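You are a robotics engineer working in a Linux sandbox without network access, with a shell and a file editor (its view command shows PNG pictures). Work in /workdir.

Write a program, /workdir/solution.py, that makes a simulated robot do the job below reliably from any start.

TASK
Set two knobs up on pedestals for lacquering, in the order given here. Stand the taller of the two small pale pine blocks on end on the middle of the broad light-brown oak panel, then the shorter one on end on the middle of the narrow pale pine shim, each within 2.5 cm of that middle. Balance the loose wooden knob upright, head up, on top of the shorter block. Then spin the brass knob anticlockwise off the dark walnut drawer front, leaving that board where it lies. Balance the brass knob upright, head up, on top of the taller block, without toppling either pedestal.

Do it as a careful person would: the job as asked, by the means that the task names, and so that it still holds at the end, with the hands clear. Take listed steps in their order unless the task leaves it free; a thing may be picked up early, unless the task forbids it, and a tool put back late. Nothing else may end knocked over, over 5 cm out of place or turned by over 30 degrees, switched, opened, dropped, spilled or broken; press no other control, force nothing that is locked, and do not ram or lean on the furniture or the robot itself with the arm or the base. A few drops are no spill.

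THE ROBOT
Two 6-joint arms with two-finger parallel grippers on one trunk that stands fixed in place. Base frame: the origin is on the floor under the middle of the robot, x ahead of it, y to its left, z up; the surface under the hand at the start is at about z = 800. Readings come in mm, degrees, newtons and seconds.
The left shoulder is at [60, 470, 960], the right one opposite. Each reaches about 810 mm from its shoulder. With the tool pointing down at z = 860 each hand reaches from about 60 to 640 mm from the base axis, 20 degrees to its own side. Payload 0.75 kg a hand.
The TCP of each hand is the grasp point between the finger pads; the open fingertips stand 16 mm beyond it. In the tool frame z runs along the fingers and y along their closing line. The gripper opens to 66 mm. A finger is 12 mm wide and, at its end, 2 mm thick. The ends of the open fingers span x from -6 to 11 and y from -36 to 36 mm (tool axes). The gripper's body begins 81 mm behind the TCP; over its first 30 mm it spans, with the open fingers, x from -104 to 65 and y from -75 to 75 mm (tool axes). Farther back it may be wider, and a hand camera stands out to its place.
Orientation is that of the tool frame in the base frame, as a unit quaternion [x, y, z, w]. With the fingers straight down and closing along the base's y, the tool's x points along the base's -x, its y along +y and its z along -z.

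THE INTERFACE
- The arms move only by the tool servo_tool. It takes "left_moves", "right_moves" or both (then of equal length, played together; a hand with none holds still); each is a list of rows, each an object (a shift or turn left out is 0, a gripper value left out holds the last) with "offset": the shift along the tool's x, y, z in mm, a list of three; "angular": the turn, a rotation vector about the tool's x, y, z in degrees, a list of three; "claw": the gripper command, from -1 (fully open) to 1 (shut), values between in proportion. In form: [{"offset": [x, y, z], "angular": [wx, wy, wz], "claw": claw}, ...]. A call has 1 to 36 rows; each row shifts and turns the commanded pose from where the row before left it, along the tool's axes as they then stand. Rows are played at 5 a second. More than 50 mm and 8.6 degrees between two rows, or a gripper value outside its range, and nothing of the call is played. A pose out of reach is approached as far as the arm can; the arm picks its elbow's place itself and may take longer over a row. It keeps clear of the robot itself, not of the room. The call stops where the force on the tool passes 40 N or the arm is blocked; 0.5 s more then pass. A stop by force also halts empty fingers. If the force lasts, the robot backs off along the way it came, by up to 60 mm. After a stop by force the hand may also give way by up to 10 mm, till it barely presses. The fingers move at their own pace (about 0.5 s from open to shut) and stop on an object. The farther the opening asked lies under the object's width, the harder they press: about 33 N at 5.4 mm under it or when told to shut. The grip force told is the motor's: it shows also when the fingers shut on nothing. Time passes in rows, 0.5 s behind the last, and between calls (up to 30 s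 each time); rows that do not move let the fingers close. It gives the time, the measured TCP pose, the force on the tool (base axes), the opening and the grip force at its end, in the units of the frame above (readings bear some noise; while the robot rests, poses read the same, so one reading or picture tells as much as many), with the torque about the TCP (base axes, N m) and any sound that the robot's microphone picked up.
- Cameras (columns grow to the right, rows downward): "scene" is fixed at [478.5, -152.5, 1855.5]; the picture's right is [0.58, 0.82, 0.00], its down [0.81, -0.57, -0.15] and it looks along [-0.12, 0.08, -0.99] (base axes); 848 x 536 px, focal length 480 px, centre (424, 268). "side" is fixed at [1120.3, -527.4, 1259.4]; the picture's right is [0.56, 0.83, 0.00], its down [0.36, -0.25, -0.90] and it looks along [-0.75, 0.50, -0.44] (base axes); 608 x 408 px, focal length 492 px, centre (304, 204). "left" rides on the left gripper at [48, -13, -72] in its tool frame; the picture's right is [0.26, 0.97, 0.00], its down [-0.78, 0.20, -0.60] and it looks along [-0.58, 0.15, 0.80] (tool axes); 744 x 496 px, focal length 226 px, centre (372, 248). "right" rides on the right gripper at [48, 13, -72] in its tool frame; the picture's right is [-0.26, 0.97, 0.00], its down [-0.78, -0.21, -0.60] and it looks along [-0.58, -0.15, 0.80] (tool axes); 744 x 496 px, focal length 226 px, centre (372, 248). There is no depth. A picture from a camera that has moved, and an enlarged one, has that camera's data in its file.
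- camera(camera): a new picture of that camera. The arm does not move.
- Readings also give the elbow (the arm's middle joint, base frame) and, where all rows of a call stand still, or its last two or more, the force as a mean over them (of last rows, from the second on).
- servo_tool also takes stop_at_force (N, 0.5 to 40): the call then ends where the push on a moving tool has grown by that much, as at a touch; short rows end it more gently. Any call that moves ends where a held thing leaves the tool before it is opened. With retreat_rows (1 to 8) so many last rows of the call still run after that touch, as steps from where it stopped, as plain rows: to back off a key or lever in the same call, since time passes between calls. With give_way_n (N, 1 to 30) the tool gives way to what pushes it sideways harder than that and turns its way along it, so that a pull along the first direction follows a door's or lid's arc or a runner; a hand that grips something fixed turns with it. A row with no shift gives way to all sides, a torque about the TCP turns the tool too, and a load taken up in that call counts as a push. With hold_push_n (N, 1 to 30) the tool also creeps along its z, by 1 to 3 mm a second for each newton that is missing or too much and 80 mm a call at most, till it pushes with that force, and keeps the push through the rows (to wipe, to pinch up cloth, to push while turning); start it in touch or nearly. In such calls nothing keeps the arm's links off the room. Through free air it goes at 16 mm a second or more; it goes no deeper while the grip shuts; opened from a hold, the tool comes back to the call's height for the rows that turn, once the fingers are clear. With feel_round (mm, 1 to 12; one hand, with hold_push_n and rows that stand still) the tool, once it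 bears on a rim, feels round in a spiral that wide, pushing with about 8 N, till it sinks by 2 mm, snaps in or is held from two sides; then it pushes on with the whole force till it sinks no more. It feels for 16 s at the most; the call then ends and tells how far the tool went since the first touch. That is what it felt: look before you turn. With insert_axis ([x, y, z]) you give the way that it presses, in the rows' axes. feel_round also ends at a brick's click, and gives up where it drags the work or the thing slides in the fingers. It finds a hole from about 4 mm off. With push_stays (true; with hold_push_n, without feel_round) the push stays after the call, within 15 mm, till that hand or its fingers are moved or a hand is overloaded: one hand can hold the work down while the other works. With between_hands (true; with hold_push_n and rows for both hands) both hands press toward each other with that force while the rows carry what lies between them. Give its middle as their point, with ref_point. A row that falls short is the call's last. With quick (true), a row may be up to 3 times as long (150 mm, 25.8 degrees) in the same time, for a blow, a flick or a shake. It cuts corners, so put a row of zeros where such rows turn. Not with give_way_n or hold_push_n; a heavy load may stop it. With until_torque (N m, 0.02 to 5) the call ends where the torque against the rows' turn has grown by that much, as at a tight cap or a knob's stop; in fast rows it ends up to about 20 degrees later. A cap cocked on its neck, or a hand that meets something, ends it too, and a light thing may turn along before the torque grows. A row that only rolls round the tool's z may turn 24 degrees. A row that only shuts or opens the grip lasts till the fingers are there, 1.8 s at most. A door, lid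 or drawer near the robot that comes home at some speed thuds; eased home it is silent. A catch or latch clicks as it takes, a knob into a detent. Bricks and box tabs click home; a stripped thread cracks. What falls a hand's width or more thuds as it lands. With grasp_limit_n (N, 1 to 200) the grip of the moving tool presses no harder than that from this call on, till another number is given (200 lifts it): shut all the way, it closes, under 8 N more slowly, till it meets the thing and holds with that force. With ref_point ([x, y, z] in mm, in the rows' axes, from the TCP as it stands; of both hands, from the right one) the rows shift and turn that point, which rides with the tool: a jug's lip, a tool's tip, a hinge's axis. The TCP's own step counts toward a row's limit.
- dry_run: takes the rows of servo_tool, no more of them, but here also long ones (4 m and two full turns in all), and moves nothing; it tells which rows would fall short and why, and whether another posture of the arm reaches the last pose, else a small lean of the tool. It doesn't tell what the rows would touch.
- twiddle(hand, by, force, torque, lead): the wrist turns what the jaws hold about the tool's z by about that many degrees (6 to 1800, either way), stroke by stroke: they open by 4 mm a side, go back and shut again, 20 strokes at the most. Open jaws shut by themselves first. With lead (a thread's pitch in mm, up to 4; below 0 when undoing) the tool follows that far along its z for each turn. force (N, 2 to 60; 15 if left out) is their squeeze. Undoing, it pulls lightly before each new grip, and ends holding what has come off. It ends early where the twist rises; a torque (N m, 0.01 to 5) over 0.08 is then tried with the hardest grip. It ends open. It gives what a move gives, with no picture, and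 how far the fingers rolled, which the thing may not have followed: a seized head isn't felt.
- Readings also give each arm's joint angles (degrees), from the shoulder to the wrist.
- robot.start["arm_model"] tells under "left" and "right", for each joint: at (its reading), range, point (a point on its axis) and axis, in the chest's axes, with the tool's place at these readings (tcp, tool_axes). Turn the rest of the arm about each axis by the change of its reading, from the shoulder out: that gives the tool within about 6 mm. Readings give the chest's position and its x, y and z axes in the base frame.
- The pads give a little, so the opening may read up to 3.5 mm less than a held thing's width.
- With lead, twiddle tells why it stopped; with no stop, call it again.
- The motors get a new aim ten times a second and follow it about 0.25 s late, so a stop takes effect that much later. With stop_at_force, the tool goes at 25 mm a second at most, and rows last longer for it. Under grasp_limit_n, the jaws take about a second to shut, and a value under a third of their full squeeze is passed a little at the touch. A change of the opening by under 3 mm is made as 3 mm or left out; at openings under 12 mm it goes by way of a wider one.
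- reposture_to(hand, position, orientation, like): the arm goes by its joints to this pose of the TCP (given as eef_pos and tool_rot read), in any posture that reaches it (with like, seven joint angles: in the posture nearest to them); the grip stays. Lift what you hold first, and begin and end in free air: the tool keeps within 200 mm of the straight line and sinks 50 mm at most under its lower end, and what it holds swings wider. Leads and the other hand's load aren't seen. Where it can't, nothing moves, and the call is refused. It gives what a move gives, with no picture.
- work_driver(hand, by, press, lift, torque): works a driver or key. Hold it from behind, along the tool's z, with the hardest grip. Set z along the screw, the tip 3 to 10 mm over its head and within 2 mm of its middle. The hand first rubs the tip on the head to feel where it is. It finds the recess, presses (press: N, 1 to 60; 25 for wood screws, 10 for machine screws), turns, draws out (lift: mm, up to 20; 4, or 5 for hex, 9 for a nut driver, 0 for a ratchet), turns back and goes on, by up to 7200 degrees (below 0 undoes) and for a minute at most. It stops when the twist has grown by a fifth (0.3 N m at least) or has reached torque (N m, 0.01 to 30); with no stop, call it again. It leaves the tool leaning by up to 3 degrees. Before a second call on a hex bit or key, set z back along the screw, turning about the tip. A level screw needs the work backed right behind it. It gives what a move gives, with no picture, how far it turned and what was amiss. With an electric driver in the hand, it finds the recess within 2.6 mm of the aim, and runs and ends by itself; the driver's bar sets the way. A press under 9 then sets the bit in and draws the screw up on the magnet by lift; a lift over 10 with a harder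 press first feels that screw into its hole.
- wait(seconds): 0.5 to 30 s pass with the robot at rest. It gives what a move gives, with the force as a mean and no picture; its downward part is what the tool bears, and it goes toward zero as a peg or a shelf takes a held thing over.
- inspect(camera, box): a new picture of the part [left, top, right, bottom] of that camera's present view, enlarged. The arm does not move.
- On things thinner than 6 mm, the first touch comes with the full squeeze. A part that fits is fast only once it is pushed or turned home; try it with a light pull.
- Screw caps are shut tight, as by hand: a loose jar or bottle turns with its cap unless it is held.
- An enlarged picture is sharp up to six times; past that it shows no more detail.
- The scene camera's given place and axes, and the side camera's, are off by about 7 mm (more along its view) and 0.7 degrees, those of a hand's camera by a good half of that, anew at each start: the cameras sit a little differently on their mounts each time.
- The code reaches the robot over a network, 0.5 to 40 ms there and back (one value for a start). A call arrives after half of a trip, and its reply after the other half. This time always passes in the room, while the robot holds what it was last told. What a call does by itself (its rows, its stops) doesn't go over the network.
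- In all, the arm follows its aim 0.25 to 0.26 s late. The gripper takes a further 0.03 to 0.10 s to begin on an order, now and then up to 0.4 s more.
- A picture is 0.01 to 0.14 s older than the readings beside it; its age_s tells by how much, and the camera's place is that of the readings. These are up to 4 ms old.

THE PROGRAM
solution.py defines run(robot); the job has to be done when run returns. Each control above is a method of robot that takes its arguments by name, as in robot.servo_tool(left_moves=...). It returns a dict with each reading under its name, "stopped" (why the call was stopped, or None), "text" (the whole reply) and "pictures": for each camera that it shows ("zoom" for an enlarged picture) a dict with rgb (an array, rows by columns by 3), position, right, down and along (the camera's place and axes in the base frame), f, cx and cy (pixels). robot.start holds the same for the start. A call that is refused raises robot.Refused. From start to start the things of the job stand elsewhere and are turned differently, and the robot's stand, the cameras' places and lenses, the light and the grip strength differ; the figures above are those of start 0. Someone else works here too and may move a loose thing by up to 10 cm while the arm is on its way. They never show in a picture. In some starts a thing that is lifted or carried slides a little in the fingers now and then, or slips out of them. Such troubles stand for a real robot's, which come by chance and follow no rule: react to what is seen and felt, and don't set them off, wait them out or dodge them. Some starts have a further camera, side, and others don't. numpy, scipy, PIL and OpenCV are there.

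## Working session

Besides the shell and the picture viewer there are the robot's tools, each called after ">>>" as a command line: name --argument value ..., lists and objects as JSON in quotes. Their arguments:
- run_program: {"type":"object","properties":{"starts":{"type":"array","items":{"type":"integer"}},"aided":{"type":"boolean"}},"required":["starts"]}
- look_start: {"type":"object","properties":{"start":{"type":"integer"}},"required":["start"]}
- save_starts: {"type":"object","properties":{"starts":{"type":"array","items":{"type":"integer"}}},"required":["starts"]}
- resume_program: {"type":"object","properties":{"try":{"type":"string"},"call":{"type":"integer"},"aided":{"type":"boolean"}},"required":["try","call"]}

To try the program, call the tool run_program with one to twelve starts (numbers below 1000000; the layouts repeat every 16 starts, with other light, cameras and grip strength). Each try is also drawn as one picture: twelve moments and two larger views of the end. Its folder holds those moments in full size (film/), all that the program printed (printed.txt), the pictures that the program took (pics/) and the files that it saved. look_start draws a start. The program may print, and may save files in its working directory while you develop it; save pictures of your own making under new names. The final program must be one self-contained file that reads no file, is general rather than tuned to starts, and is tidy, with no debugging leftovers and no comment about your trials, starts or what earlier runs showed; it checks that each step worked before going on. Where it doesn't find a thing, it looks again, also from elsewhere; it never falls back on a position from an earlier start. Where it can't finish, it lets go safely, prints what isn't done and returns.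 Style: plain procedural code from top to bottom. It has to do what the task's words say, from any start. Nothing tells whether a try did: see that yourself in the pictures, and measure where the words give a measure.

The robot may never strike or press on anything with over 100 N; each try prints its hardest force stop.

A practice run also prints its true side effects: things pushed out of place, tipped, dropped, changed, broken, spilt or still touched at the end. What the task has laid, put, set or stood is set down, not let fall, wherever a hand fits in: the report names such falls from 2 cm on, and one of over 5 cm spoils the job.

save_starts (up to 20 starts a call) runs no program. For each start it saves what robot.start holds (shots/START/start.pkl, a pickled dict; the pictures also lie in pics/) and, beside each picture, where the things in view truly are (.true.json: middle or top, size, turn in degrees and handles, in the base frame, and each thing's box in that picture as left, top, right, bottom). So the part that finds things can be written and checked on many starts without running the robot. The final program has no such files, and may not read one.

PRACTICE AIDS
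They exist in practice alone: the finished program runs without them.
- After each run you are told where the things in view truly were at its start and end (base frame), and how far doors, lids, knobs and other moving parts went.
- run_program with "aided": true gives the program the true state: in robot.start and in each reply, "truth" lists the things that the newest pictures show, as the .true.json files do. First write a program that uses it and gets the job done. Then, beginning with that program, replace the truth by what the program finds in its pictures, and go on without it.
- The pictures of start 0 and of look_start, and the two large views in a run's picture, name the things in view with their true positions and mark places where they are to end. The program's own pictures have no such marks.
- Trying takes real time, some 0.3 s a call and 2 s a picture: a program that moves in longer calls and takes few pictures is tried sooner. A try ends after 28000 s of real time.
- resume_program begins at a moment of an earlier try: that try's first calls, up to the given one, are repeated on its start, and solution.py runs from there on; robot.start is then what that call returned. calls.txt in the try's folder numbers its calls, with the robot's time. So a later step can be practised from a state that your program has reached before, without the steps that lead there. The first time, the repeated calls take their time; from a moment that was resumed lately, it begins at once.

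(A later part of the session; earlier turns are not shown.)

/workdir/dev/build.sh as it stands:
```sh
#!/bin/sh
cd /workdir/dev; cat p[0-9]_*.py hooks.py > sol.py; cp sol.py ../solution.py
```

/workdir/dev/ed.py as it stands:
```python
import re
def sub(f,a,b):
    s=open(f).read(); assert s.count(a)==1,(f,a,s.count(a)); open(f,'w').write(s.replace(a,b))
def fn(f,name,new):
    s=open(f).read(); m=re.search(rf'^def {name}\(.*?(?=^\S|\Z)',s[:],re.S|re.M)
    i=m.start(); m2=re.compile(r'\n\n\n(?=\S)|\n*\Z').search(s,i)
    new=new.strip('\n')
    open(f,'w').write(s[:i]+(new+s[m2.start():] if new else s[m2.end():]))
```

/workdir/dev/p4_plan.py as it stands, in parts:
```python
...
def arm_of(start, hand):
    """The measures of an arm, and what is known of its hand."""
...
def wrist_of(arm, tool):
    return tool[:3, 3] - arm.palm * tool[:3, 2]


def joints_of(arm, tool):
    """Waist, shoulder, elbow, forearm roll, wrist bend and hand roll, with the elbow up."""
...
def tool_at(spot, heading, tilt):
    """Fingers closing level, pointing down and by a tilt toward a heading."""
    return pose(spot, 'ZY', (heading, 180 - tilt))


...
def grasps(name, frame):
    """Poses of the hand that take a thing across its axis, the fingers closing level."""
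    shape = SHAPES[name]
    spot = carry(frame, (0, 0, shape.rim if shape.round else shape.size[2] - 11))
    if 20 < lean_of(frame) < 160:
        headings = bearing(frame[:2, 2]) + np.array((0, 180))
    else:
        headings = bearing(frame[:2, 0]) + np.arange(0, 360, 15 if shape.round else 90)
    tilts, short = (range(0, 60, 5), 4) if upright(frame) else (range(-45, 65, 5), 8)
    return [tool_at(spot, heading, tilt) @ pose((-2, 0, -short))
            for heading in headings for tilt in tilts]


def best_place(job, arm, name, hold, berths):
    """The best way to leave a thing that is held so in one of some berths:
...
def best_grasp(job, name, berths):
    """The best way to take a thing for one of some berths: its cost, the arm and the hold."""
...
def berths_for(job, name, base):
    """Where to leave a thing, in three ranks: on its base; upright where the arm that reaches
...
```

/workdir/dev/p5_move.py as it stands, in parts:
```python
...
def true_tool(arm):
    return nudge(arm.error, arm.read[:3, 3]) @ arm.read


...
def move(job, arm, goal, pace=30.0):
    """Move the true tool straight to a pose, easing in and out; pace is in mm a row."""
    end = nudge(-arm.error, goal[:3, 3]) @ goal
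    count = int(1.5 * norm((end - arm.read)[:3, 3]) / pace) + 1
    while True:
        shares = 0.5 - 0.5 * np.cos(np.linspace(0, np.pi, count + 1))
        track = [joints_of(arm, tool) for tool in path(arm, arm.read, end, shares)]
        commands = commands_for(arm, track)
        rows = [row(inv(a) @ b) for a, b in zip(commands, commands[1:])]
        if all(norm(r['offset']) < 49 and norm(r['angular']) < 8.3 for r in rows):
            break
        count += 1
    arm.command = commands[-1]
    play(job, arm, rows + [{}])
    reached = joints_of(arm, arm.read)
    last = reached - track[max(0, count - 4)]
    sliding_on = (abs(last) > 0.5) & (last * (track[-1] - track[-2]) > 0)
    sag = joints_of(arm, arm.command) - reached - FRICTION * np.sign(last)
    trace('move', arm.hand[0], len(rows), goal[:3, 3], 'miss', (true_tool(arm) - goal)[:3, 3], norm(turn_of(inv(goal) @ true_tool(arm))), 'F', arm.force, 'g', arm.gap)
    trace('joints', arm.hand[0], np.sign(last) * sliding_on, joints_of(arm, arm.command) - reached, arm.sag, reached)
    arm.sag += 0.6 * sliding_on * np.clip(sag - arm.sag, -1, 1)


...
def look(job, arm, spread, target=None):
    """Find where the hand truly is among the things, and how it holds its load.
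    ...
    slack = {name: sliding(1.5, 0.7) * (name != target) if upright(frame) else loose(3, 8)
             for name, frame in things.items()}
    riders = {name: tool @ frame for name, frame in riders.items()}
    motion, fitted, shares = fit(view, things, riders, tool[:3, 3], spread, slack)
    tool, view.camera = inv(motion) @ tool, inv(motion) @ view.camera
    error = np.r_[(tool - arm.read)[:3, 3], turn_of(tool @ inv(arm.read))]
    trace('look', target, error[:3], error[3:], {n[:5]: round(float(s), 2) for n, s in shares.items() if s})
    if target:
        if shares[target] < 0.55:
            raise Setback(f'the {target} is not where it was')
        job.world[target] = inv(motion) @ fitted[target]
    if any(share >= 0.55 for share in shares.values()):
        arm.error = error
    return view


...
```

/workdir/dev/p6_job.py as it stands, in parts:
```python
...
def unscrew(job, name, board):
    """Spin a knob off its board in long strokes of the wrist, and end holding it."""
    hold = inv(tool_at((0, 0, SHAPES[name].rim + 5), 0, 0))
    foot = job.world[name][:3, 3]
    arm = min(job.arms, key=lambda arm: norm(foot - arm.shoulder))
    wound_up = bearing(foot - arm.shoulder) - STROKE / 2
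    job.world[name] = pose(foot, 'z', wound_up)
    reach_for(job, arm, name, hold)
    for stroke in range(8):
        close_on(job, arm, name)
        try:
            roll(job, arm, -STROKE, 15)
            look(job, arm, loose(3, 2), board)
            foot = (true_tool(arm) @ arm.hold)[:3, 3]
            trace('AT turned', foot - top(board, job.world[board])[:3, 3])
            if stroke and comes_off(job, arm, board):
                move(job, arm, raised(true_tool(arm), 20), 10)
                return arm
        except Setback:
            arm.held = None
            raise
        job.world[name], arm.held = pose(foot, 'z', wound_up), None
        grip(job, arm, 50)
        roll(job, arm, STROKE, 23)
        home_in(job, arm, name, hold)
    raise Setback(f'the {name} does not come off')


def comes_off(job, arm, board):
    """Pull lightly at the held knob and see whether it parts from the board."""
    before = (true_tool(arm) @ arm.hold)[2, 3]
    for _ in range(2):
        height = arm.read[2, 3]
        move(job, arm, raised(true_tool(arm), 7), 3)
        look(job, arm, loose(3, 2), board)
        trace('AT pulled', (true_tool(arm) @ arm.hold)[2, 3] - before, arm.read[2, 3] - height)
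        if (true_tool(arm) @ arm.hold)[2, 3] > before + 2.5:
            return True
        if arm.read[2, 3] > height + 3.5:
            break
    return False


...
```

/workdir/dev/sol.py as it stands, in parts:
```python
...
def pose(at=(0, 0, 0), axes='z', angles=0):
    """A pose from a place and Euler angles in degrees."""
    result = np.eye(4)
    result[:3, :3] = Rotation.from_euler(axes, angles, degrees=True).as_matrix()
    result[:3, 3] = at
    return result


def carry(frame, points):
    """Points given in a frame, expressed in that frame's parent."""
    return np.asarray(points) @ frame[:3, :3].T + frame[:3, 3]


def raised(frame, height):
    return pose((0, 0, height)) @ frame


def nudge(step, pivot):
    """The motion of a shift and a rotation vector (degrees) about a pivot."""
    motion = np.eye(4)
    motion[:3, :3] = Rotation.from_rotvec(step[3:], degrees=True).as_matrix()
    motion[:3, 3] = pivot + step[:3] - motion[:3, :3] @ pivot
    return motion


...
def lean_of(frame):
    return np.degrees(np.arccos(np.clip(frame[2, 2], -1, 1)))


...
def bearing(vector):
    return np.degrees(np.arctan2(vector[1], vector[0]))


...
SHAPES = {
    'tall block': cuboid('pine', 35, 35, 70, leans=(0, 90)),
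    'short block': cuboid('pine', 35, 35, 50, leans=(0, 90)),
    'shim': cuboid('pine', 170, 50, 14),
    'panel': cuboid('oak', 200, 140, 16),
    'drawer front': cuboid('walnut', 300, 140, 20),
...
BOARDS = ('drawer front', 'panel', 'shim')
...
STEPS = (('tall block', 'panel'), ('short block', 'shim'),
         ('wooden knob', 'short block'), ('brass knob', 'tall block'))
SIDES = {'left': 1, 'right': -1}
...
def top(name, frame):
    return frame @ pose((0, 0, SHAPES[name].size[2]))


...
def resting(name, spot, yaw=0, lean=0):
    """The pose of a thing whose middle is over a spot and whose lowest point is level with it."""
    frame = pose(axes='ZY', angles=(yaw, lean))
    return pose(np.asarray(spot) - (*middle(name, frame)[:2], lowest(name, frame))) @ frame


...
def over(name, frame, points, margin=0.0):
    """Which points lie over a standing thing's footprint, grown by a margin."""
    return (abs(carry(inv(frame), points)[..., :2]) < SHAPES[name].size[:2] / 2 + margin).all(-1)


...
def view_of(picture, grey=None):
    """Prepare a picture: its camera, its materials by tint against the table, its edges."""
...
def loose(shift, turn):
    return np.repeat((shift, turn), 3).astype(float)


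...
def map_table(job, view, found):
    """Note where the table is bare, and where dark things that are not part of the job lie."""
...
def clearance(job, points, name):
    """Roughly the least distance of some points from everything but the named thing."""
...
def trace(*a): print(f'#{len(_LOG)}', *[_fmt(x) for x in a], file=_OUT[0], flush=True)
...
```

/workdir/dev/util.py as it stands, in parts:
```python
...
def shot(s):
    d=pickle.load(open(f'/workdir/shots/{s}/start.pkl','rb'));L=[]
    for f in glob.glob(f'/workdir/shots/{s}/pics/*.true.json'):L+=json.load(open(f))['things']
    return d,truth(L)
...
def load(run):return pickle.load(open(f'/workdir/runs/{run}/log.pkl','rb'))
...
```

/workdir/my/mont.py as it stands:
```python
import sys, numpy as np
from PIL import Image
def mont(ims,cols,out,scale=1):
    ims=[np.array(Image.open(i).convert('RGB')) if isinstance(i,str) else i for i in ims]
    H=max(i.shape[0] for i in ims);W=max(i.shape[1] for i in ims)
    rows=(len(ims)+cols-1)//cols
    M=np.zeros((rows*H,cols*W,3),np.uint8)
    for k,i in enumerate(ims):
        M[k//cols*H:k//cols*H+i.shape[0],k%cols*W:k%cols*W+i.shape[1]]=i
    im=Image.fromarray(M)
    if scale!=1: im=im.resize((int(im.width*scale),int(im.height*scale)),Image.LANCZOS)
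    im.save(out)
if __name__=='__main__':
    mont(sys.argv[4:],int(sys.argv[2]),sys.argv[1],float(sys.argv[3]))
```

View /workdir/my/m.png

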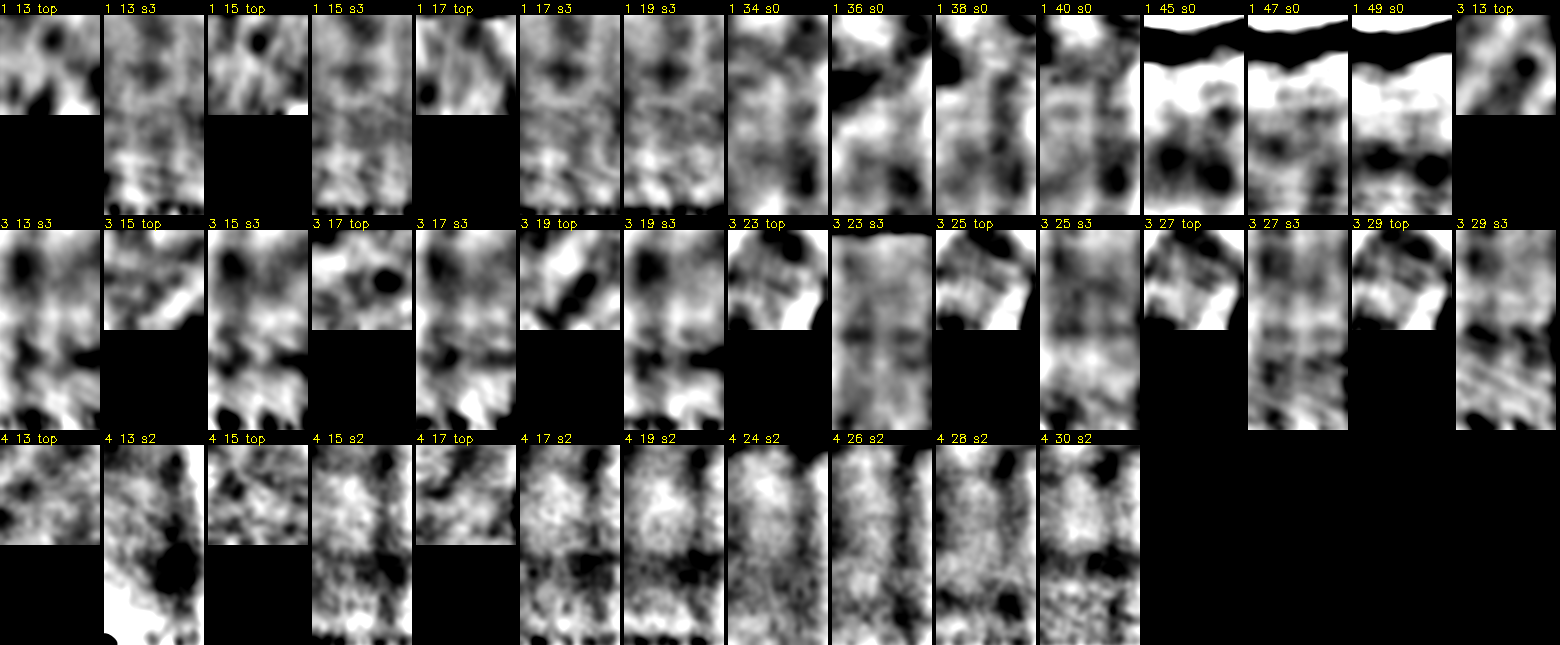

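```bash
cd /workdir/dev; python3 - <<'E'
from util import *
st,log=load('007_start1')
for i in (22,23,110,111):
    n,k,r=log[i-1]
    print(i,n,[np.round(x.get('offset',[0]),1).tolist() for x in k['right_moves']][:8])
    print({a:b for a,b in r.items() if a.startswith(('right','time','sound'))})
E
```

```text
22 servo_tool [[-5.1, 0.9, -7.5], [0]]
{'time_s': 29.5, 'right_eef_pos': [503.1, -345.1, 906.6], 'right_tool_rot': [-0.634, 0.704, 0.227, 0.226], 'right_force': [-2.5, 0.8, -9.7], 'right_wrist_torque': [0.0, -0.3, -0.21], 'right_finger_gap': 33.8, 'right_grip_force': 20.9, 'right_joint angles': [0.5, 23.6, 0.0, 95.4, 41.7, 65.4, -103.0], 'right_elbow': [235.0, -467.9, 1211.1], "right joints allow a turn about the tool's z of": [270.0, -70.0]}
23 servo_tool [[1.5, -1.0, 5.0], [6.9, -4.1, 9.2], [-1.3, -8.6, -1.1], [-2.7, -11.4, -1.8], [-4.3, -13.7, -1.9], [-6.3, -15.2, -1.6], [-8.5, -15.7, -1.1], [-10.7, -15.2, -0.2]]
{'time_s': 31.6, 'right_eef_pos': [545.4, -349.1, 913.0], 'right_tool_rot': [-0.524, 0.816, 0.173, 0.175], 'right_force': [2.4, -0.3, 0.5], 'right_wrist_torque': [0.09, -0.05, -0.01], 'right_finger_gap': 0.0, 'right_grip_force': 16.2, 'right_joint angles': [3.4, 26.6, 0.0, 85.5, 30.9, 63.2, -75.2], 'right_elbow': [247.0, -459.0, 1201.1], "right joints allow a turn about the tool's z of": [250.0, -100.0]}
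110 servo_tool [[-4.3, 1.2, -5.7], [0]]
{'time_s': 139.5, 'right_eef_pos': [520.9, 92.6, 864.5], 'right_tool_rot': [-0.315, 0.872, 0.173, 0.333], 'right_force': [-3.5, -4.1, -8.8], 'right_wrist_torque': [0.2, -0.23, 0.02], 'right_finger_gap': 42.6, 'right_grip_force': 20.7, 'right_joint angles': [51.4, 61.4, 0.0, 36.8, -4.5, 37.9, 14.1], 'right_elbow': [241.9, -241.8, 1051.1], "right joints allow a turn about the tool's z of": [160.0, -190.0]}
111 servo_tool [[5.3, -6.5, 0.9], [-0.0, -8.7, -8.3], [0.4, -14.4, -12.7], [-0.5, -19.0, -15.6], [-2.3, -22.3, -16.6], [-3.9, -24.1, -15.8], [-5.4, -23.8, -13.6], [-6.3, -21.2, -10.5]]
{'time_s': 140.5, 'right_eef_pos': [523.7, 87.5, 875.8], 'right_tool_rot': [-0.307, 0.873, 0.172, 0.337], 'right_force': [-20.9, -28.3, -0.4], 'right_wrist_torque': [0.13, -0.15, -0.01], 'right_finger_gap': 42.6, 'right_grip_force': 21.5, 'right_joint angles': [51.2, 59.6, 0.0, 38.6, -5.7, 37.6, 15.6], 'right_elbow': [240.8, -244.9, 1061.1], "right joints allow a turn about the tool's z of": [160.0, -190.0]}
```

```bash
cd /workdir/dev; python3 - <<'E'
from ed import *
fn('p4_plan.py','strain','''
def as_read(arm, tool):
    """What the readings say when the tool truly has a pose."""
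    return nudge(-arm.error, tool[:3, 3]) @ tool


def strain(arm, tool):
    """How awkward a pose is: a stretched or folded arm, a straight or wound-up wrist."""
    tool = as_read(arm, tool)
    span = norm(wrist_of(arm, tool) - arm.shoulder)
    roll, bend, twist = abs(joints_of(arm, tool)[3:])
    if not (190 < span < 578 and 12 < bend < 118 and max(roll, twist) < 155):
        return np.inf
    return ((max(0, span - 530) / 18) ** 2 + (max(0, 270 - span) / 50) ** 2
            + (max(0, 34 - bend) / 10) ** 2 + (max(0, bend - 100) / 15) ** 2
            + (roll / 130) ** 4 + (twist / 130) ** 4)
''')
sub('p5_move.py',"end = nudge(-arm.error, goal[:3, 3]) @ goal","end = as_read(arm, goal)")
sub('p4_plan.py',"(range(0, 60, 5), 4)","(range(0, 65, 5), 4)")
sub('p5_move.py',"""        if shares[target] < 0.55:
""","""        if shares[target] < 0.55:
            arm.error = arm.error / 2  # the belief about the hand may be what is wrong
""")
fn('p6_job.py','comes_off','''
def comes_off(job, arm, board):
    """Pull lightly at the held knob and see whether it parts from the board."""
    foot, hand = (true_tool(arm) @ arm.hold)[2, 3], arm.read[2, 3]
    for _ in range(3):
        move(job, arm, raised(true_tool(arm), 9), 3)
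        look(job, arm, loose(3, 2), board)
        trace('AT pulled', (true_tool(arm) @ arm.hold)[2, 3] - foot, arm.read[2, 3] - hand)
        if (true_tool(arm) @ arm.hold)[2, 3] > foot + 2.5:
            return True
        if arm.read[2, 3] > hand + 5:
            break
    return False
''')
E
./build.sh; cat > t15.py <<'E'
from util import *
from types import SimpleNamespace as NS
np.set_printoptions(precision=0,suppress=True,linewidth=200)
sol.trace=lambda *a:None
def mkjob(s,err=0):
    d,T=shot(s); v=view_of(d['pictures']['scene']); job=NS(world=T,arms=[arm_of(d,h) for h in SIDES])
    map_table(job,v,T)
    for a in job.arms:a.error[:2]=err*np.array((0.87,-0.5*SIDES[a.hand]))
    return job
def chain(job,name,base,first=None):
    out=[]
    for k in range(5):
        ranks=berths_for(job,name,base)
        if first and k==0: arm,hold=first;tot=0
        else:
            for b in ranks:
                tot,arm,fr,hold=best_grasp(job,name,b)
                if arm:break
            else: return out+['NOGRASP']
        for r,b in enumerate(ranks):
            t,be,tool=best_place(job,arm,name,hold,b)
            if t<np.inf:break
        else: return out+['NOPLACE']
        job.world[name]=tool@hold; j=joints_of(arm,as_read(arm,tool))
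        out.append(f'{arm.hand[0]}{r}:{tot:.0f} t{180-lean_of(tool):.0f} e{j[2]:.0f} b{j[4]:.0f}')
        if r==0:return out
    return out+['LOOP']
if __name__=='__main__':
  for s in range(16):
    job=mkjob(s,-14);o=[]
    for name,base in STEPS:
        f=None
        if name=='brass knob':f=(min(job.arms,key=lambda a:norm(job.world[name][:3,3]-a.shoulder)),inv(tool_at((0,0,26),0,0)))
        o.append('>'.join(chain(job,name,base,f)))
    print(s,' | '.join(o))
E
time python3 t15.py
```

```text
0 r0:0 t5 e63 b66 | l0:8 t55 e44 b22 | l0:7 t55 e43 b25 | r0:0 t0 e54 b79
1 r0:2 t40 e54 b31 | r0:3 t45 e57 b37 | l1:2 t30 e58 b38>r0:1 t40 e56 b35 | r1:0 t0 e67 b66>r0:4 t45 e55 b31
2 r0:7 t55 e47 b23 | l0:6 t50 e44 b26 | l0:5 t55 e48 b23 | r1:0 t0 e62 b68>r0:7 t55 e45 b26
3 r0:1 t30 e61 b40 | l0:7 t55 e48 b21 | l0:6 t55 e47 b24 | l1:0 t0 e55 b72>r0:3 t30 e58 b45
4 r0:2 t40 e52 b31 | l0:0 t20 e62 b48 | l0:1 t20 e59 b54 | r1:0 t0 e63 b68>r0:4 t45 e54 b32
5 r0:0 t0 e80 b64 | l0:8 t55 e47 b21 | l0:6 t55 e46 b24 | r0:0 t0 e78 b69
6 r0:1 t30 e59 b40 | l0:4 t40 e47 b31 | l0:3 t45 e52 b27 | r1:0 t0 e67 b66>r0:3 t30 e56 b45
7 r0:1 t35 e57 b35 | l0:3 t45 e51 b28 | l0:3 t45 e51 b27 | r1:0 t0 e67 b66>r0:3 t40 e58 b35
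8 r0:0 t5 e62 b67 | l0:1 t25 e57 b45 | l0:1 t30 e60 b42 | r0:0 t0 e53 b79
9 r0:3 t45 e52 b29 | l0:1 t30 e55 b40 | l0:1 t35 e59 b36 | r1:0 t0 e67 b66>r0:4 t60 e56 b36
10 r0:2 t45 e54 b29 | l0:4 t45 e51 b28 | l0:3 t45 e52 b27 | l1:0 t0 e55 b72>r0:4 t45 e52 b33
11 r0:0 t20 e61 b51 | l0:5 t50 e47 b25 | l0:5 t55 e51 b23 | l1:0 t0 e55 b72>r0:2 t25 e64 b48
12 r0:3 t45 e53 b29 | l0:2 t40 e55 b28 | l0:2 t40 e52 b33 | r1:0 t0 e63 b68>r0:4 t45 e54 b28
13 r0:0 t15 e60 b57 | l0:1 t25 e57 b45 | l0:1 t30 e61 b41 | r1:0 t0 e67 b66>r0:2 t20 e63 b54
14 r0:0 t25 e58 b47 | l0:0 t15 e60 b54 | l0:1 t20 e64 b52 | r1:0 t0 e63 b68>r0:3 t30 e61 b43
15 r0:5 t50 e50 b26 | l0:6 t50 e46 b25 | l0:5 t55 e50 b23 | l1:0 t0 e55 b72>r0:5 t55 e53 b23
real	0m15.028s
user	0m16.801s
sys	0m0.508s
```

```bash
cd /workdir/dev; cat > t16.py <<'E'
from t15 import *
import collections
rng=np.random.default_rng(1);C=collections.defaultdict(collections.Counter);t0=time.time();n=0
for s in range(16):
    job=mkjob(s,0);W=dict(job.world)
    for name,base in STEPS:
        a=W[name][:3,3];b=top(base,W[base])[:3,3]
        for lean in SHAPES[name].leans[1:]:
          for rep in range(2):
            while True:
                p=a+(b-a)*rng.uniform(0,0.7)+np.r_[rng.normal(size=2)*35,0];p[2]=800
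                for bd in BOARDS:
                    if over(bd,W[bd],p[None],-8)[0]:p[2]=top(bd,W[bd])[2,3]
                F=resting(name,p,rng.uniform(0,360),lean);job.world=dict(W)
                if p[0]>240 and clearance(job,carry(F,SHAPES[name].edges[::8,0]),name)>-0.5:break
            job.world[name]=F;o=chain(job,name,base);n+=1
            res=o[-1] if o[-1].isupper() else len(o);C[name,round(lean)][res]+=1
            if isinstance(res,str) and len(sys.argv)>1:
                sh=min((a.shoulder for a in job.arms),key=lambda q:norm(q-p));print(s,name[:5],round(lean),p,'r',norm((p-sh)[:2]).round(),'ax',((bearing(F[:2,2])-bearing(p-sh)+180)%360-180).round(),o)
        W[name]=pose(b,'z',20)
for k,v in C.items():print(k,dict(v))
print((time.time()-t0)/n)
E
python3 t16.py v | cut -c1-170 | tail -60
```

```text
1 brass 175 [ 520. -226.  800.] r 520.0 ax -177.0 ['NOGRASP']
1 brass 175 [ 532. -346.  800.] r 488.0 ax 147.0 ['NOGRASP']
2 brass 71 [533. -93. 800.] r 605.0 ax 104.0 ['NOGRASP']
2 brass 71 [607. -20. 800.] r 708.0 ax -126.0 ['NOGRASP']
2 brass 175 [478. -49. 820.] r 593.0 ax 92.0 ['NOGRASP']
2 brass 175 [ 514. -116.  800.] r 576.0 ax -48.0 ['NOGRASP']
3 short 90 [567. 158. 800.] r 595.0 ax 78.0 ['NOGRASP']
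3 woode 175 [549. 164. 800.] r 577.0 ax -137.0 ['NOGRASP']
3 brass 175 [ 475. -154.  800.] r 521.0 ax -59.0 ['NOGRASP']
3 brass 175 [324.  54. 820.] r 493.0 ax 91.0 ['NOGRASP']
4 woode 175 [524. 214. 800.] r 530.0 ax 76.0 ['NOGRASP']
4 brass 71 [477. -51. 800.] r 592.0 ax 177.0 ['NOGRASP']
4 brass 175 [332. -32. 820.] r 516.0 ax -77.0 ['NOGRASP']
4 brass 175 [389. -14. 820.] r 562.0 ax 125.0 ['NOGRASP']
5 brass 175 [ 403. -118.  820.] r 492.0 ax -73.0 ['NOGRASP']
5 brass 175 [ 419. -158.  820.] r 476.0 ax 32.0 ['NOGRASP']
6 brass 71 [ 475. -142.  800.] r 529.0 ax 73.0 ['NOGRASP']
6 brass 175 [408. -99. 820.] r 508.0 ax 123.0 ['NOGRASP']
6 brass 175 [ 517. -141.  800.] r 563.0 ax -83.0 ['NOGRASP']
7 woode 66 [596. 280. 800.] r 569.0 ax -141.0 ['NOGRASP']
7 woode 66 [591. 182. 800.] r 604.0 ax -72.0 ['NOGRASP']
7 brass 175 [ 511. -142.  800.] r 557.0 ax 76.0 ['NOGRASP']
7 brass 175 [ 561. -135.  800.] r 603.0 ax 41.0 ['NOGRASP']
8 woode 66 [522. 169. 800.] r 551.0 ax -63.0 ['NOGRASP']
8 brass 175 [355. -57. 820.] r 507.0 ax -90.0 ['NOGRASP']
8 brass 175 [ 482. -150.  800.] r 530.0 ax 170.0 ['NOGRASP']
9 woode 175 [452. 229. 800.] r 460.0 ax -17.0 ['NOGRASP']
9 brass 71 [ 572. -250.  800.] r 558.0 ax -120.0 ['NOGRASP']
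9 brass 175 [ 489. -127.  800.] r 550.0 ax -103.0 ['NOGRASP']
9 brass 175 [ 412. -206.  820.] r 440.0 ax 90.0 ['NOGRASP']
10 brass 175 [456.  20. 800.] r 600.0 ax -140.0 ['NOGRASP']
10 brass 175 [460. -42. 800.] r 586.0 ax -5.0 ['NOGRASP']
11 brass 71 [ 469. -111.  800.] r 544.0 ax 41.0 ['NOGRASP']
11 brass 175 [ 469. -106.  800.] r 548.0 ax 72.0 ['NOGRASP']
11 brass 175 [458. -75. 800.] r 561.0 ax -29.0 ['NOGRASP']
12 woode 175 [443. 166. 800.] r 489.0 ax -126.0 ['NOGRASP']
12 woode 175 [529. 172. 800.] r 556.0 ax -104.0 ['NOGRASP']
12 brass 71 [ 544. -162.  800.] r 574.0 ax -98.0 ['NOGRASP']
12 brass 175 [ 555. -183.  800.] r 572.0 ax -57.0 ['NOGRASP']
12 brass 175 [413.  -7. 820.] r 582.0 ax -124.0 ['NOGRASP']
13 woode 175 [476. 149. 800.] r 525.0 ax 28.0 ['NOGRASP']
13 brass 175 [ 524. -187.  800.] r 543.0 ax 125.0 ['NOGRASP']
13 brass 175 [ 320. -175.  820.] r 393.0 ax 74.0 ['NOGRASP']
14 woode 175 [480. 186. 800.] r 507.0 ax 79.0 ['NOGRASP']
14 woode 175 [446. 263. 800.] r 438.0 ax 2.0 ['NOGRASP']
14 brass 71 [ 504. -161.  800.] r 541.0 ax -118.0 ['NOGRASP']
14 brass 175 [391.  13. 820.] r 564.0 ax -10.0 ['NOGRASP']
14 brass 175 [ 478. -201.  800.] r 497.0 ax 109.0 ['NOGRASP']
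15 woode 175 [481. 219. 800.] r 490.0 ax -145.0 ['NOGRASP']
15 brass 71 [475. -78. 800.] r 571.0 ax -85.0 ['NOGRASP']
15 brass 71 [607. -53. 816.] r 688.0 ax 73.0 ['NOGRASP']
15 brass 175 [496. -67. 800.] r 594.0 ax 174.0 ['NOGRASP']
15 brass 175 [384.  66. 820.] r 518.0 ax -72.0 ['NOGRASP']
('tall block', 90) {1: 27, 'NOGRASP': 1, 2: 3, 3: 1}
('short block', 90) {2: 6, 'NOGRASP': 2, 1: 24}
('wooden knob', 66) {1: 22, 2: 7, 'NOGRASP': 3}
('wooden knob', 175) {3: 12, 2: 10, 'NOGRASP': 10}
('brass knob', 71) {2: 6, 1: 15, 'NOGRASP': 10, 3: 1}
('brass knob', 175) {'NOGRASP': 32}
1.7769638473788898
```

>>> run_program --starts '[5,6,7,8,9,10,11,12]'

```text
start 5: the program ran to its end; ended at 191 s after 141 calls; force stops 0; side effects: none; picture: runs/009_start5/film.png
truly, at the start (base frame, mm): pine block middle [286.0, -327.0, 835.0], turned -44.0 degrees; oak panel middle [478.0, -363.0, 808.0], turned 103.0 degrees; pine block middle [327.0, 127.0, 825.0], turned 164.0 degrees; pine shim middle [671.0, 127.0, 807.0], turned 13.0 degrees; large oak knob middle [433.0, 197.0, 820.0], turned -63.0 degrees; walnut drawer front middle [370.0, -70.0, 810.0], turned -90.0 degrees; brass knob middle [370.0, -70.0, 836.0], turned -90.0 degrees
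truly, at the end (base frame, mm): pine block middle [479.0, -364.0, 851.0], turned -75.0 degrees; oak panel middle [478.0, -363.0, 808.0], turned 103.0 degrees; pine block middle [677.0, 127.0, 839.0], turned -119.0 degrees; pine shim middle [671.0, 127.0, 807.0], turned 13.0 degrees; large oak knob middle [675.0, 129.0, 884.0], turned 12.0 degrees; walnut drawer front middle [371.0, -69.0, 810.0], turned -90.0 degrees; brass knob middle [479.0, -366.0, 902.0], turned -67.0 degrees; sanding sleeve middle [447.0, -550.0, 820.0], turned 10.0 degrees; sanding sleeve middle [424.0, -678.0, 820.0], turned 35.0 degrees
Both knobs stand on their pedestals.
real 413 cpu 38

start 6: the program ran to its end; ended at 235 s after 170 calls; force stops 0; side effects: none; picture: runs/009_start6/film.png
truly, at the start (base frame, mm): pine block middle [418.0, -284.0, 835.0], turned -84.0 degrees; oak panel middle [614.0, -223.0, 808.0], turned 148.0 degrees; pine block middle [380.0, 154.0, 825.0], turned -1.0 degrees; pine shim middle [607.0, 85.0, 807.0], turned 62.0 degrees; large oak knob middle [414.0, 216.0, 820.0], turned -85.0 degrees; walnut drawer front middle [370.0, -70.0, 810.0], turned -90.0 degrees; brass knob middle [370.0, -70.0, 836.0], turned -90.0 degrees
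truly, at the end (base frame, mm): pine block middle [615.0, -222.0, 851.0], turned -156.0 degrees; oak panel middle [614.0, -223.0, 808.0], turned 148.0 degrees; pine block middle [607.0, 85.0, 839.0], turned 55.0 degrees; pine shim middle [607.0, 85.0, 807.0], turned 62.0 degrees; large oak knob middle [605.0, 85.0, 884.0], turned 2.0 degrees; walnut drawer front middle [370.0, -70.0, 810.0], turned -90.0 degrees; brass knob middle [615.0, -221.0, 902.0], turned -13.0 degrees; sanding sleeve middle [447.0, -550.0, 820.0], turned 10.0 degrees; sanding sleeve middle [424.0, -678.0, 820.0], turned 35.0 degrees
Both knobs stand on their pedestals.
real 495 cpu 45

start 7: the program ran to its end; ended at 227 s after 172 calls; force stops 0; side effects: none; picture: runs/009_start7/film.png
truly, at the start (base frame, mm): pine block middle [392.0, -406.0, 835.0], turned -107.0 degrees; oak panel middle [643.0, -235.0, 808.0], turned -166.0 degrees; pine block middle [387.0, 118.0, 825.0], turned -35.0 degrees; pine shim middle [663.0, 180.0, 807.0], turned 119.0 degrees; large oak knob middle [455.0, 235.0, 820.0], turned 100.0 degrees; walnut drawer front middle [370.0, -70.0, 810.0], turned -90.0 degrees; brass knob middle [370.0, -70.0, 836.0], turned -90.0 degrees
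truly, at the end (base frame, mm): pine block middle [644.0, -233.0, 851.0], turned -158.0 degrees; oak panel middle [643.0, -235.0, 808.0], turned -166.0 degrees; pine block middle [663.0, 178.0, 839.0], turned 50.0 degrees; pine shim middle [663.0, 180.0, 807.0], turned 119.0 degrees; large oak knob middle [662.0, 177.0, 884.0], turned 60.0 degrees; walnut drawer front middle [372.0, -71.0, 810.0], turned -90.0 degrees; brass knob middle [642.0, -230.0, 902.0], turned -105.0 degrees; sanding sleeve middle [447.0, -550.0, 820.0], turned 10.0 degrees; sanding sleeve middle [424.0, -678.0, 820.0], turned 35.0 degrees
Both knobs stand on their pedestals.
real 484 cpu 44

start 8: the program ran to its end; ended at 180 s after 130 calls; force stops 0; side effects: none; picture: runs/009_start8/film.png
truly, at the start (base frame, mm): pine block middle [376.0, -280.0, 835.0], turned -112.0 degrees; oak panel middle [555.0, -360.0, 808.0], turned 63.0 degrees; pine block middle [353.0, 177.0, 825.0], turned -37.0 degrees; pine shim middle [590.0, 193.0, 807.0], turned -53.0 degrees; large oak knob middle [418.0, 129.0, 820.0], turned 101.0 degrees; walnut drawer front middle [370.0, -70.0, 810.0], turned -90.0 degrees; brass knob middle [370.0, -70.0, 836.0], turned -90.0 degrees; sanding sleeve middle [447.0, -550.0, 820.0], turned 10.0 degrees
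truly, at the end (base frame, mm): pine block middle [556.0, -361.0, 851.0], turned -167.0 degrees; oak panel middle [555.0, -360.0, 808.0], turned 63.0 degrees; pine block middle [591.0, 193.0, 839.0], turned 63.0 degrees; pine shim middle [590.0, 193.0, 807.0], turned -53.0 degrees; large oak knob middle [591.0, 192.0, 884.0], turned 149.0 degrees; walnut drawer front middle [372.0, -70.0, 810.0], turned -89.0 degrees; brass knob middle [556.0, -360.0, 902.0], turned -70.0 degrees; sanding sleeve middle [447.0, -550.0, 820.0], turned 10.0 degrees; sanding sleeve middle [424.0, -678.0, 820.0], turned 35.0 degrees
Both knobs stand on their pedestals.
real 398 cpu 35

start 9: the program ran to its end; ended at 242 s after 173 calls; force stops 0; side effects: none; picture: runs/009_start9/film.png
truly, at the start (base frame, mm): pine block middle [412.0, -295.0, 835.0], turned -120.0 degrees; oak panel middle [684.0, -243.0, 808.0], turned 69.0 degrees; pine block middle [275.0, 219.0, 825.0], turned 27.0 degrees; pine shim middle [542.0, 82.0, 807.0], turned -99.0 degrees; large oak knob middle [403.0, 190.0, 820.0], turned -138.0 degrees; walnut drawer front middle [370.0, -70.0, 810.0], turned -90.0 degrees; brass knob middle [370.0, -70.0, 836.0], turned -90.0 degrees
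truly, at the end (base frame, mm): pine block middle [686.0, -240.0, 851.0], turned -69.0 degrees; oak panel middle [684.0, -243.0, 808.0], turned 69.0 degrees; pine block middle [542.0, 81.0, 839.0], turned -38.0 degrees; pine shim middle [542.0, 82.0, 807.0], turned -99.0 degrees; large oak knob middle [542.0, 82.0, 884.0], turned -103.0 degrees; walnut drawer front middle [370.0, -70.0, 810.0], turned -90.0 degrees; brass knob middle [687.0, -239.0, 902.0], turned -9.0 degrees; sanding sleeve middle [447.0, -550.0, 820.0], turned 10.0 degrees; sanding sleeve middle [424.0, -678.0, 820.0], turned 35.0 degrees
Setback: the brass knob has turned in the fingers
Both knobs stand on their pedestals.
real 517 cpu 50

start 10: the program ran to its end; ended at 588 s after 615 calls; force stops 0; side effects: none; picture: runs/009_start10/film.png
truly, at the start (base frame, mm): pine block middle [383.0, -270.0, 835.0], turned 157.0 degrees; oak panel middle [642.0, -163.0, 808.0], turned 116.0 degrees; pine block middle [388.0, 311.0, 825.0], turned -116.0 degrees; pine shim middle [642.0, 144.0, 807.0], turned -124.0 degrees; large oak knob middle [459.0, 296.0, 820.0], turned 103.0 degrees; walnut drawer front middle [370.0, 30.0, 810.0], turned -90.0 degrees; brass knob middle [370.0, 30.0, 836.0], turned -90.0 degrees
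truly, at the end (base frame, mm): pine block middle [643.0, -162.0, 851.0], turned -151.0 degrees; oak panel middle [642.0, -163.0, 808.0], turned 116.0 degrees; pine block middle [643.0, 142.0, 839.0], turned 152.0 degrees; pine shim middle [642.0, 144.0, 807.0], turned -124.0 degrees; large oak knob middle [642.0, 146.0, 884.0], turned 145.0 degrees; walnut drawer front middle [370.0, 30.0, 810.0], turned -90.0 degrees; brass knob middle [370.0, 30.0, 836.0], turned -90.0 degrees; sanding sleeve middle [424.0, -578.0, 820.0], turned 35.0 degrees; sanding sleeve middle [447.0, -450.0, 820.0], turned 10.0 degrees
Setback: not found: tall block
Setback: the tall block is not where it was
Setback: not found: tall block
Setback: the tall block is not where it was
Setback: the tall block is not where it was
Setback: the tall block is not where it was
Setback: the tall block is not where it was
Setback: the tall block is not where it was
Setback: the tall block is not where it was
Not done
real 1313 cpu 182

start 11: the program ran to its end; ended at 320 s after 252 calls; force stops 0; side effects: none; picture: runs/009_start11/film.png
truly, at the start (base frame, mm): pine block middle [385.0, -161.0, 835.0], turned 40.0 degrees; oak panel middle [566.0, -217.0, 808.0], turned -96.0 degrees; pine block middle [397.0, 234.0, 825.0], turned 68.0 degrees; pine shim middle [695.0, 202.0, 807.0], turned -161.0 degrees; large oak knob middle [469.0, 327.0, 820.0], turned -110.0 degrees; walnut drawer front middle [370.0, 30.0, 810.0], turned -90.0 degrees; brass knob middle [370.0, 30.0, 836.0], turned -90.0 degrees; sanding sleeve middle [447.0, -450.0, 820.0], turned 10.0 degrees
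truly, at the end (base frame, mm): pine block middle [565.0, -214.0, 851.0], turned 25.0 degrees; oak panel middle [566.0, -217.0, 808.0], turned -96.0 degrees; pine block middle [704.0, 206.0, 839.0], turned -9.0 degrees; pine shim middle [695.0, 202.0, 807.0], turned -161.0 degrees; large oak knob middle [707.0, 205.0, 884.0], turned -21.0 degrees; walnut drawer front middle [370.0, 29.0, 810.0], turned -90.0 degrees; brass knob middle [564.0, -213.0, 902.0], turned -98.0 degrees; sanding sleeve middle [424.0, -578.0, 820.0], turned 35.0 degrees; sanding sleeve middle [447.0, -450.0, 820.0], turned 10.0 degrees
Setback: the short block is out of reach
Setback: the fingers did not get round the wooden knob
Setback: the wooden knob could not be brought to its place
Both knobs stand on their pedestals.
real 677 cpu 64

start 12: the program ran to its end; ended at 232 s after 173 calls; force stops 0; side effects: none; picture: runs/009_start12/film.png
truly, at the start (base frame, mm): pine block middle [279.0, -273.0, 835.0], turned 93.0 degrees; oak panel middle [683.0, -251.0, 808.0], turned -57.0 degrees; pine block middle [387.0, 302.0, 825.0], turned -33.0 degrees; pine shim middle [554.0, 45.0, 807.0], turned -96.0 degrees; large oak knob middle [457.0, 213.0, 820.0], turned -137.0 degrees; walnut drawer front middle [370.0, -20.0, 810.0], turned -90.0 degrees; brass knob middle [370.0, -20.0, 836.0], turned -90.0 degrees; sanding sleeve middle [447.0, -500.0, 820.0], turned 10.0 degrees
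truly, at the end (base frame, mm): pine block middle [684.0, -250.0, 851.0], turned 20.0 degrees; oak panel middle [683.0, -251.0, 808.0], turned -57.0 degrees; pine block middle [554.0, 44.0, 839.0], turned -116.0 degrees; pine shim middle [554.0, 45.0, 807.0], turned -96.0 degrees; large oak knob middle [555.0, 46.0, 884.0], turned -178.0 degrees; walnut drawer front middle [369.0, -20.0, 810.0], turned -90.0 degrees; brass knob middle [684.0, -250.0, 902.0], turned 4.0 degrees; sanding sleeve middle [424.0, -628.0, 820.0], turned 35.0 degrees; sanding sleeve middle [447.0, -500.0, 820.0], turned 10.0 degrees
Both knobs stand on their pedestals.
real 488 cpu 45
```

```bash
cd /workdir/runs; grep -E " (pieces|WORLD|SETBACK|look None|board) " 009_start10/trace.txt | sed -n 5,26p | cut -c1-420; echo; grep -v "joints\|board \|pieces" 009_start9/trace.txt | grep -B9 -A3 SETBACK | cut -c1-170
```

```text
#11 WORLD {drawe:[365.3 32.9 800.0 0.0] panel:[634.3 -164.3 800.0 0.0] shim:[639.0 143.7 800.0 0.0] short:[387.2 314.4 800.0 0.0] tall :[373.8 -267.3 800.0 0.0] woode:[458.2 298.0 800.0 0.0] brass:[365.2 32.9 820.0 0.0]}
#34 board drawer front 1
#34 board panel 0.99
#34 board shim 1
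#38 pieces ((short 1 (389 317 800) 0) (short 1 (389 317 800) 0) (woode 1 (459 300 800) 0) (woode 1 (459 300 800) 0) (brass 1 (367 35 820) 0) (brass 1 (367 35 820) 0) (tall  0.98 (637 -161 816) 0) (brass 0.77 (362 36 853) 174) (short 0.75 (638 -162 816) 0) (tall  0.75 (637 -162 816) 0) (brass 0.58 (343 48 829) 74) (tall  0.52 (394 307 800) 0) (woode 0.51 (438 323 810) 67))
#38 WORLD {drawe:[366.8 35.1 800.0 0.0] panel:[635.7 -162.1 800.0 0.0] shim:[640.4 146.0 800.0 0.0] short:[388.5 316.7 800.0 0.0] woode:[459.4 300.3 800.0 0.0] brass:[366.7 35.0 820.0 0.0] tall :[636.8 -161.3 816.0 0.0]}
#66 board drawer front 1
#66 board panel 1
#66 board shim 0.98
#70 pieces ((woode 1 (460 302 800) 0) (woode 1 (460 302 800) 0) (brass 1 (367 37 820) 0) (brass 1 (367 37 820) 0) (short 0.94 (641 145 814) 0) (short 0.89 (641 145 814) 0) (tall  0.86 (637 -160 816) 0) (tall  0.85 (637 -160 816) 0) (short 0.75 (638 -160 816) 0) (brass 0.73 (362 39 853) 176) (tall  0.62 (642 139 814) 0) (brass 0.61 (345 51 829) 73))
#70 WORLD {drawe:[367.2 36.8 800.0 0.0] panel:[636.0 -160.3 800.0 0.0] shim:[641.0 147.7 800.0 0.0] woode:[459.7 302.1 800.0 0.0] brass:[367.0 36.6 820.0 0.0] short:[641.5 145.2 814.0 0.0] tall :[637.1 -159.7 816.0 0.0]}
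#96 board drawer front 1
#96 board panel 0.99
#96 board shim 0.88
#99 pieces ((woode 1 (641 150 864) 0) (woode 0.98 (641 150 864) 0) (brass 0.98 (368 38 820) 0) (short 0.97 (637 -160 816) 0) (brass 0.97 (368 38 820) 0) (tall  0.78 (638 -159 816) 0) (tall  0.77 (638 -159 816) 0) (brass 0.69 (363 39 853) 174) (brass 0.67 (349 57 828) 71) (short 0.62 (642 147 814) 0) (short 0.62 (642 147 814) 0) (woode 0.61 (639 151 904) 173) (woode 0.54 (634 171 854) 171) (woode 0.53 (634 180 873) 65
#101 look None [-1.9 8.5 2.2] [-4.0 1.9 3.6] {drawe:1}
#103 pieces ()
#105 look None [-2.7 9.8 1.9] [-3.2 3.0 3.1] {drawe:1 shim:0.92 woode:0.83 brass:0.94}
#112 pieces ((tall  0.62 (642 148 814) 0) (tall  0.6 (642 147 814) 0) (tall  0.58 (707 143 818) 90) (tall  0.55 (709 143 818) 90))
#114 look None [-3.7 12.1 1.6] [-2.7 3.7 3.3] {drawe:1 panel:0.97 shim:0.94 brass:0.94 short:0.7}
#120 pieces ((tall  0.78 (639 -159 816) 0) (tall  0.78 (639 -159 816) 0) (tall  0.78 (639 -160 816) 0) (tall  0.78 (639 -160 816) 0) (tall  0.56 (675 -196 834) 90) (tall  0.54 (675 -197 834) 90))
#122 look None [-3.8 12.1 1.5] [-2.7 3.7 3.3] {}

#148 look brass knob [-14.1 18.8 -0.2] [-1.7 -0.6 4.5] {drawe:0.86 panel:0.41 shim:0.95 tall :0.96 brass:0.76 short:0.89}
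#148 AT grasp [-0.0 1.3 0.0]
#149 closed 30.9
#150 move r 5 [397.2 -95.9 876.7] miss [-1.9 0.1 -2.6] 0.52 F [-0.5 -2.4 -10.0] g 31.2
#150 place 0 0.59 tall block [678.5 -230.3 913.3] [17.2 52.6 55.0 26.1 31.9 -36.0]
#151 move r 1 [395.3 -95.8 884.1] miss [-0.2 -0.6 -1.3] 0.19 F [0.2 -1.7 -10.4] g 31.2
#152 move r 16 [661.5 -242.9 964.6] miss [-0.2 2.2 -3.0] 1.19 F [-23.3 -5.1 -1.0] g 31.2
#153 hold {brass knob:0.64} [19.3 0.4 27.5] moved [1.0 1.8 7.1] [0.6 -10.4 5.3]
#153 look tall block [-8.9 11.0 2.0] [-2.9 -3.3 1.7] {panel:0.95 tall :0.99}
#153 SETBACK the brass knob has turned in the fingers
#154 move r 25 [300.0 -560.0 1030.0] miss [1.4 -2.4 1.8] 1.49 F [14.5 -5.0 3.2] g 31.2
#157 WORLD {drawe:[363.7 -62.5 800.0 0.0] panel:[677.5 -234.1 800.0 0.0] shim:[534.0 90.5 800.0 0.0] tall :[679.7 -231.5 816.0 0.0] woode:[534.7 89.9 864.0 0.0] short:[53
#157 place 0 6.63 tall block [679.7 -230.3 919.6] [21.9 56.6 41.9 -3.6 47.2 1.7]
```

```bash
cd /workdir/runs; grep -E " (plan|place|WORLD|SETBACK|AT|TEXT) " 009_start11/trace.txt | sed -n 9,62p | cut -c1-150
```

```text
#39 WORLD {drawe:[372.4 27.2 800.0 0.0] panel:[571.6 -217.0 800.0 0.0] shim:[695.3 203.2 800.0 0.0] tall :[570.4 -215.2 816.0 0.0] short:[396.4 231.3 
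#39 plan short block 0 4.2 left 45 [-52.5 48.1 78.7 37.6 82.5 -136.3]
#45 AT grasp [-9.3 -0.1 -10.6]
#47 AT grasp [0.5 -0.4 -1.0]
#49 place 0 2.13 shim [692.9 203.2 857.6] [-26.7 62.2 48.1 27.9 29.3 -38.4]
#53 AT foot 24 [-0.6 0.2] 22.3 1.06
#55 AT foot 10 [-3.9 -0.9] 6.57 1.5
#57 AT foot 6.57 [0.6 0.5] 1.32 1.8
#59 AT foot -1 [2.0 1.0] 1.82 0.52
#61 AT foot -2 [2.5 1.2] 1.28 0.26
#63 AT foot -3 [3.3 1.6] 1.06 0.75
#65 AT foot -4 [4.4 1.9] 1.2 0.42
#67 AT foot -5 [2.6 1.6] 1.49 0.29
#69 AT foot -6 [3.1 1.9] 0.51 1.32
#70 TEXT servo_tool 80.8 (left hand out of reach, approached as far as the arm can: row 1 (row 1: the arm can't take that pose from this posture; shor
#79 WORLD {drawe:[371.7 26.5 800.0 0.0] panel:[570.8 -217.6 800.0 0.0] shim:[694.3 202.5 800.0 0.0] tall :[569.7 -215.8 816.0 0.0] woode:[466.7 324.8 
#79 SETBACK the short block is out of reach
#84 WORLD {drawe:[371.1 26.0 800.0 0.0] panel:[570.2 -218.0 800.0 0.0] shim:[693.7 202.0 800.0 0.0] tall :[569.1 -216.2 816.0 0.0] woode:[466.2 324.3 
#84 plan wooden knob 0 4.67 left 55 [1.8 50.3 83.9 -53.4 77.0 135.3]
#90 AT grasp [2.3 0.1 1.2]
#92 AT grasp [4.4 5.5 0.9]
#94 AT grasp [6.9 4.7 0.8]
#96 AT grasp [7.6 5.0 0.3]
#98 AT grasp [5.9 4.7 1.1]
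#99 SETBACK the fingers did not get round the wooden knob
#106 WORLD {drawe:[370.8 25.9 800.0 0.0] panel:[570.0 -218.2 800.0 0.0] shim:[693.4 201.8 800.0 0.0] tall :[568.8 -216.3 816.0 0.0] short:[702.7 205.9
#106 plan wooden knob 0 4.06 left 50 [1.3 42.8 95.4 -59.7 62.5 131.4]
#112 AT grasp [-8.5 3.8 -8.0]
#114 AT grasp [1.2 6.0 0.7]
#116 AT grasp [2.0 3.3 -0.1]
#118 AT grasp [-2.6 2.8 -1.7]
#120 AT grasp [-0.7 0.0 -1.3]
#122 place 0 1.6 short block [700.4 206.2 897.5] [-26.6 58.8 49.0 32.3 28.1 -41.8]
#126 AT foot 24 [-1.0 12.1] 35.76 3.43
#128 AT foot 10 [0.6 15.4] 17.64 2.56
#130 AT foot 10 [3.8 13.2] 7.49 4.96
#132 AT foot 7.49 [5.4 13.4] 10.84 8.88
#134 AT foot 10.84 [3.9 5.1] 17.95 8.02
#136 AT foot 10 [3.8 4.1] 16.03 3.58
#138 AT foot 10 [5.8 8.1] 16.22 3.22
#140 AT foot 10 [6.1 7.9] 17 3.56
#142 AT foot 10 [7.2 7.1] 18.16 3.34
#144 AT foot 10 [7.1 5.5] 18.17 3.22
#146 AT foot 10 [5.9 2.0] 17.4 3.31
#148 AT foot 10 [8.6 4.4] 15.16 2.97
#148 SETBACK the wooden knob could not be brought to its place
#155 WORLD {drawe:[370.8 25.9 800.0 0.0] panel:[569.9 -218.2 800.0 0.0] shim:[693.4 201.8 800.0 0.0] tall :[568.8 -216.3 816.0 0.0] short:[702.7 205.8
#155 place 0 1.34 short block [696.8 205.3 899.8] [-28.2 58.4 50.3 43.1 29.5 -48.2]
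#159 AT foot 24 [-0.6 1.2] 33.33 8.02
#161 AT foot 10 [1.9 -6.6] 17.15 3.65
#163 AT foot 10 [3.7 -0.6] 15.09 3.46
#165 AT foot 15.09 [2.4 0.2] 13.43 3.21
#167 AT foot -1 [4.1 0.8] 1.01 3.11
#169 AT foot -2 [3.4 -0.5] 0.26 2.98
```

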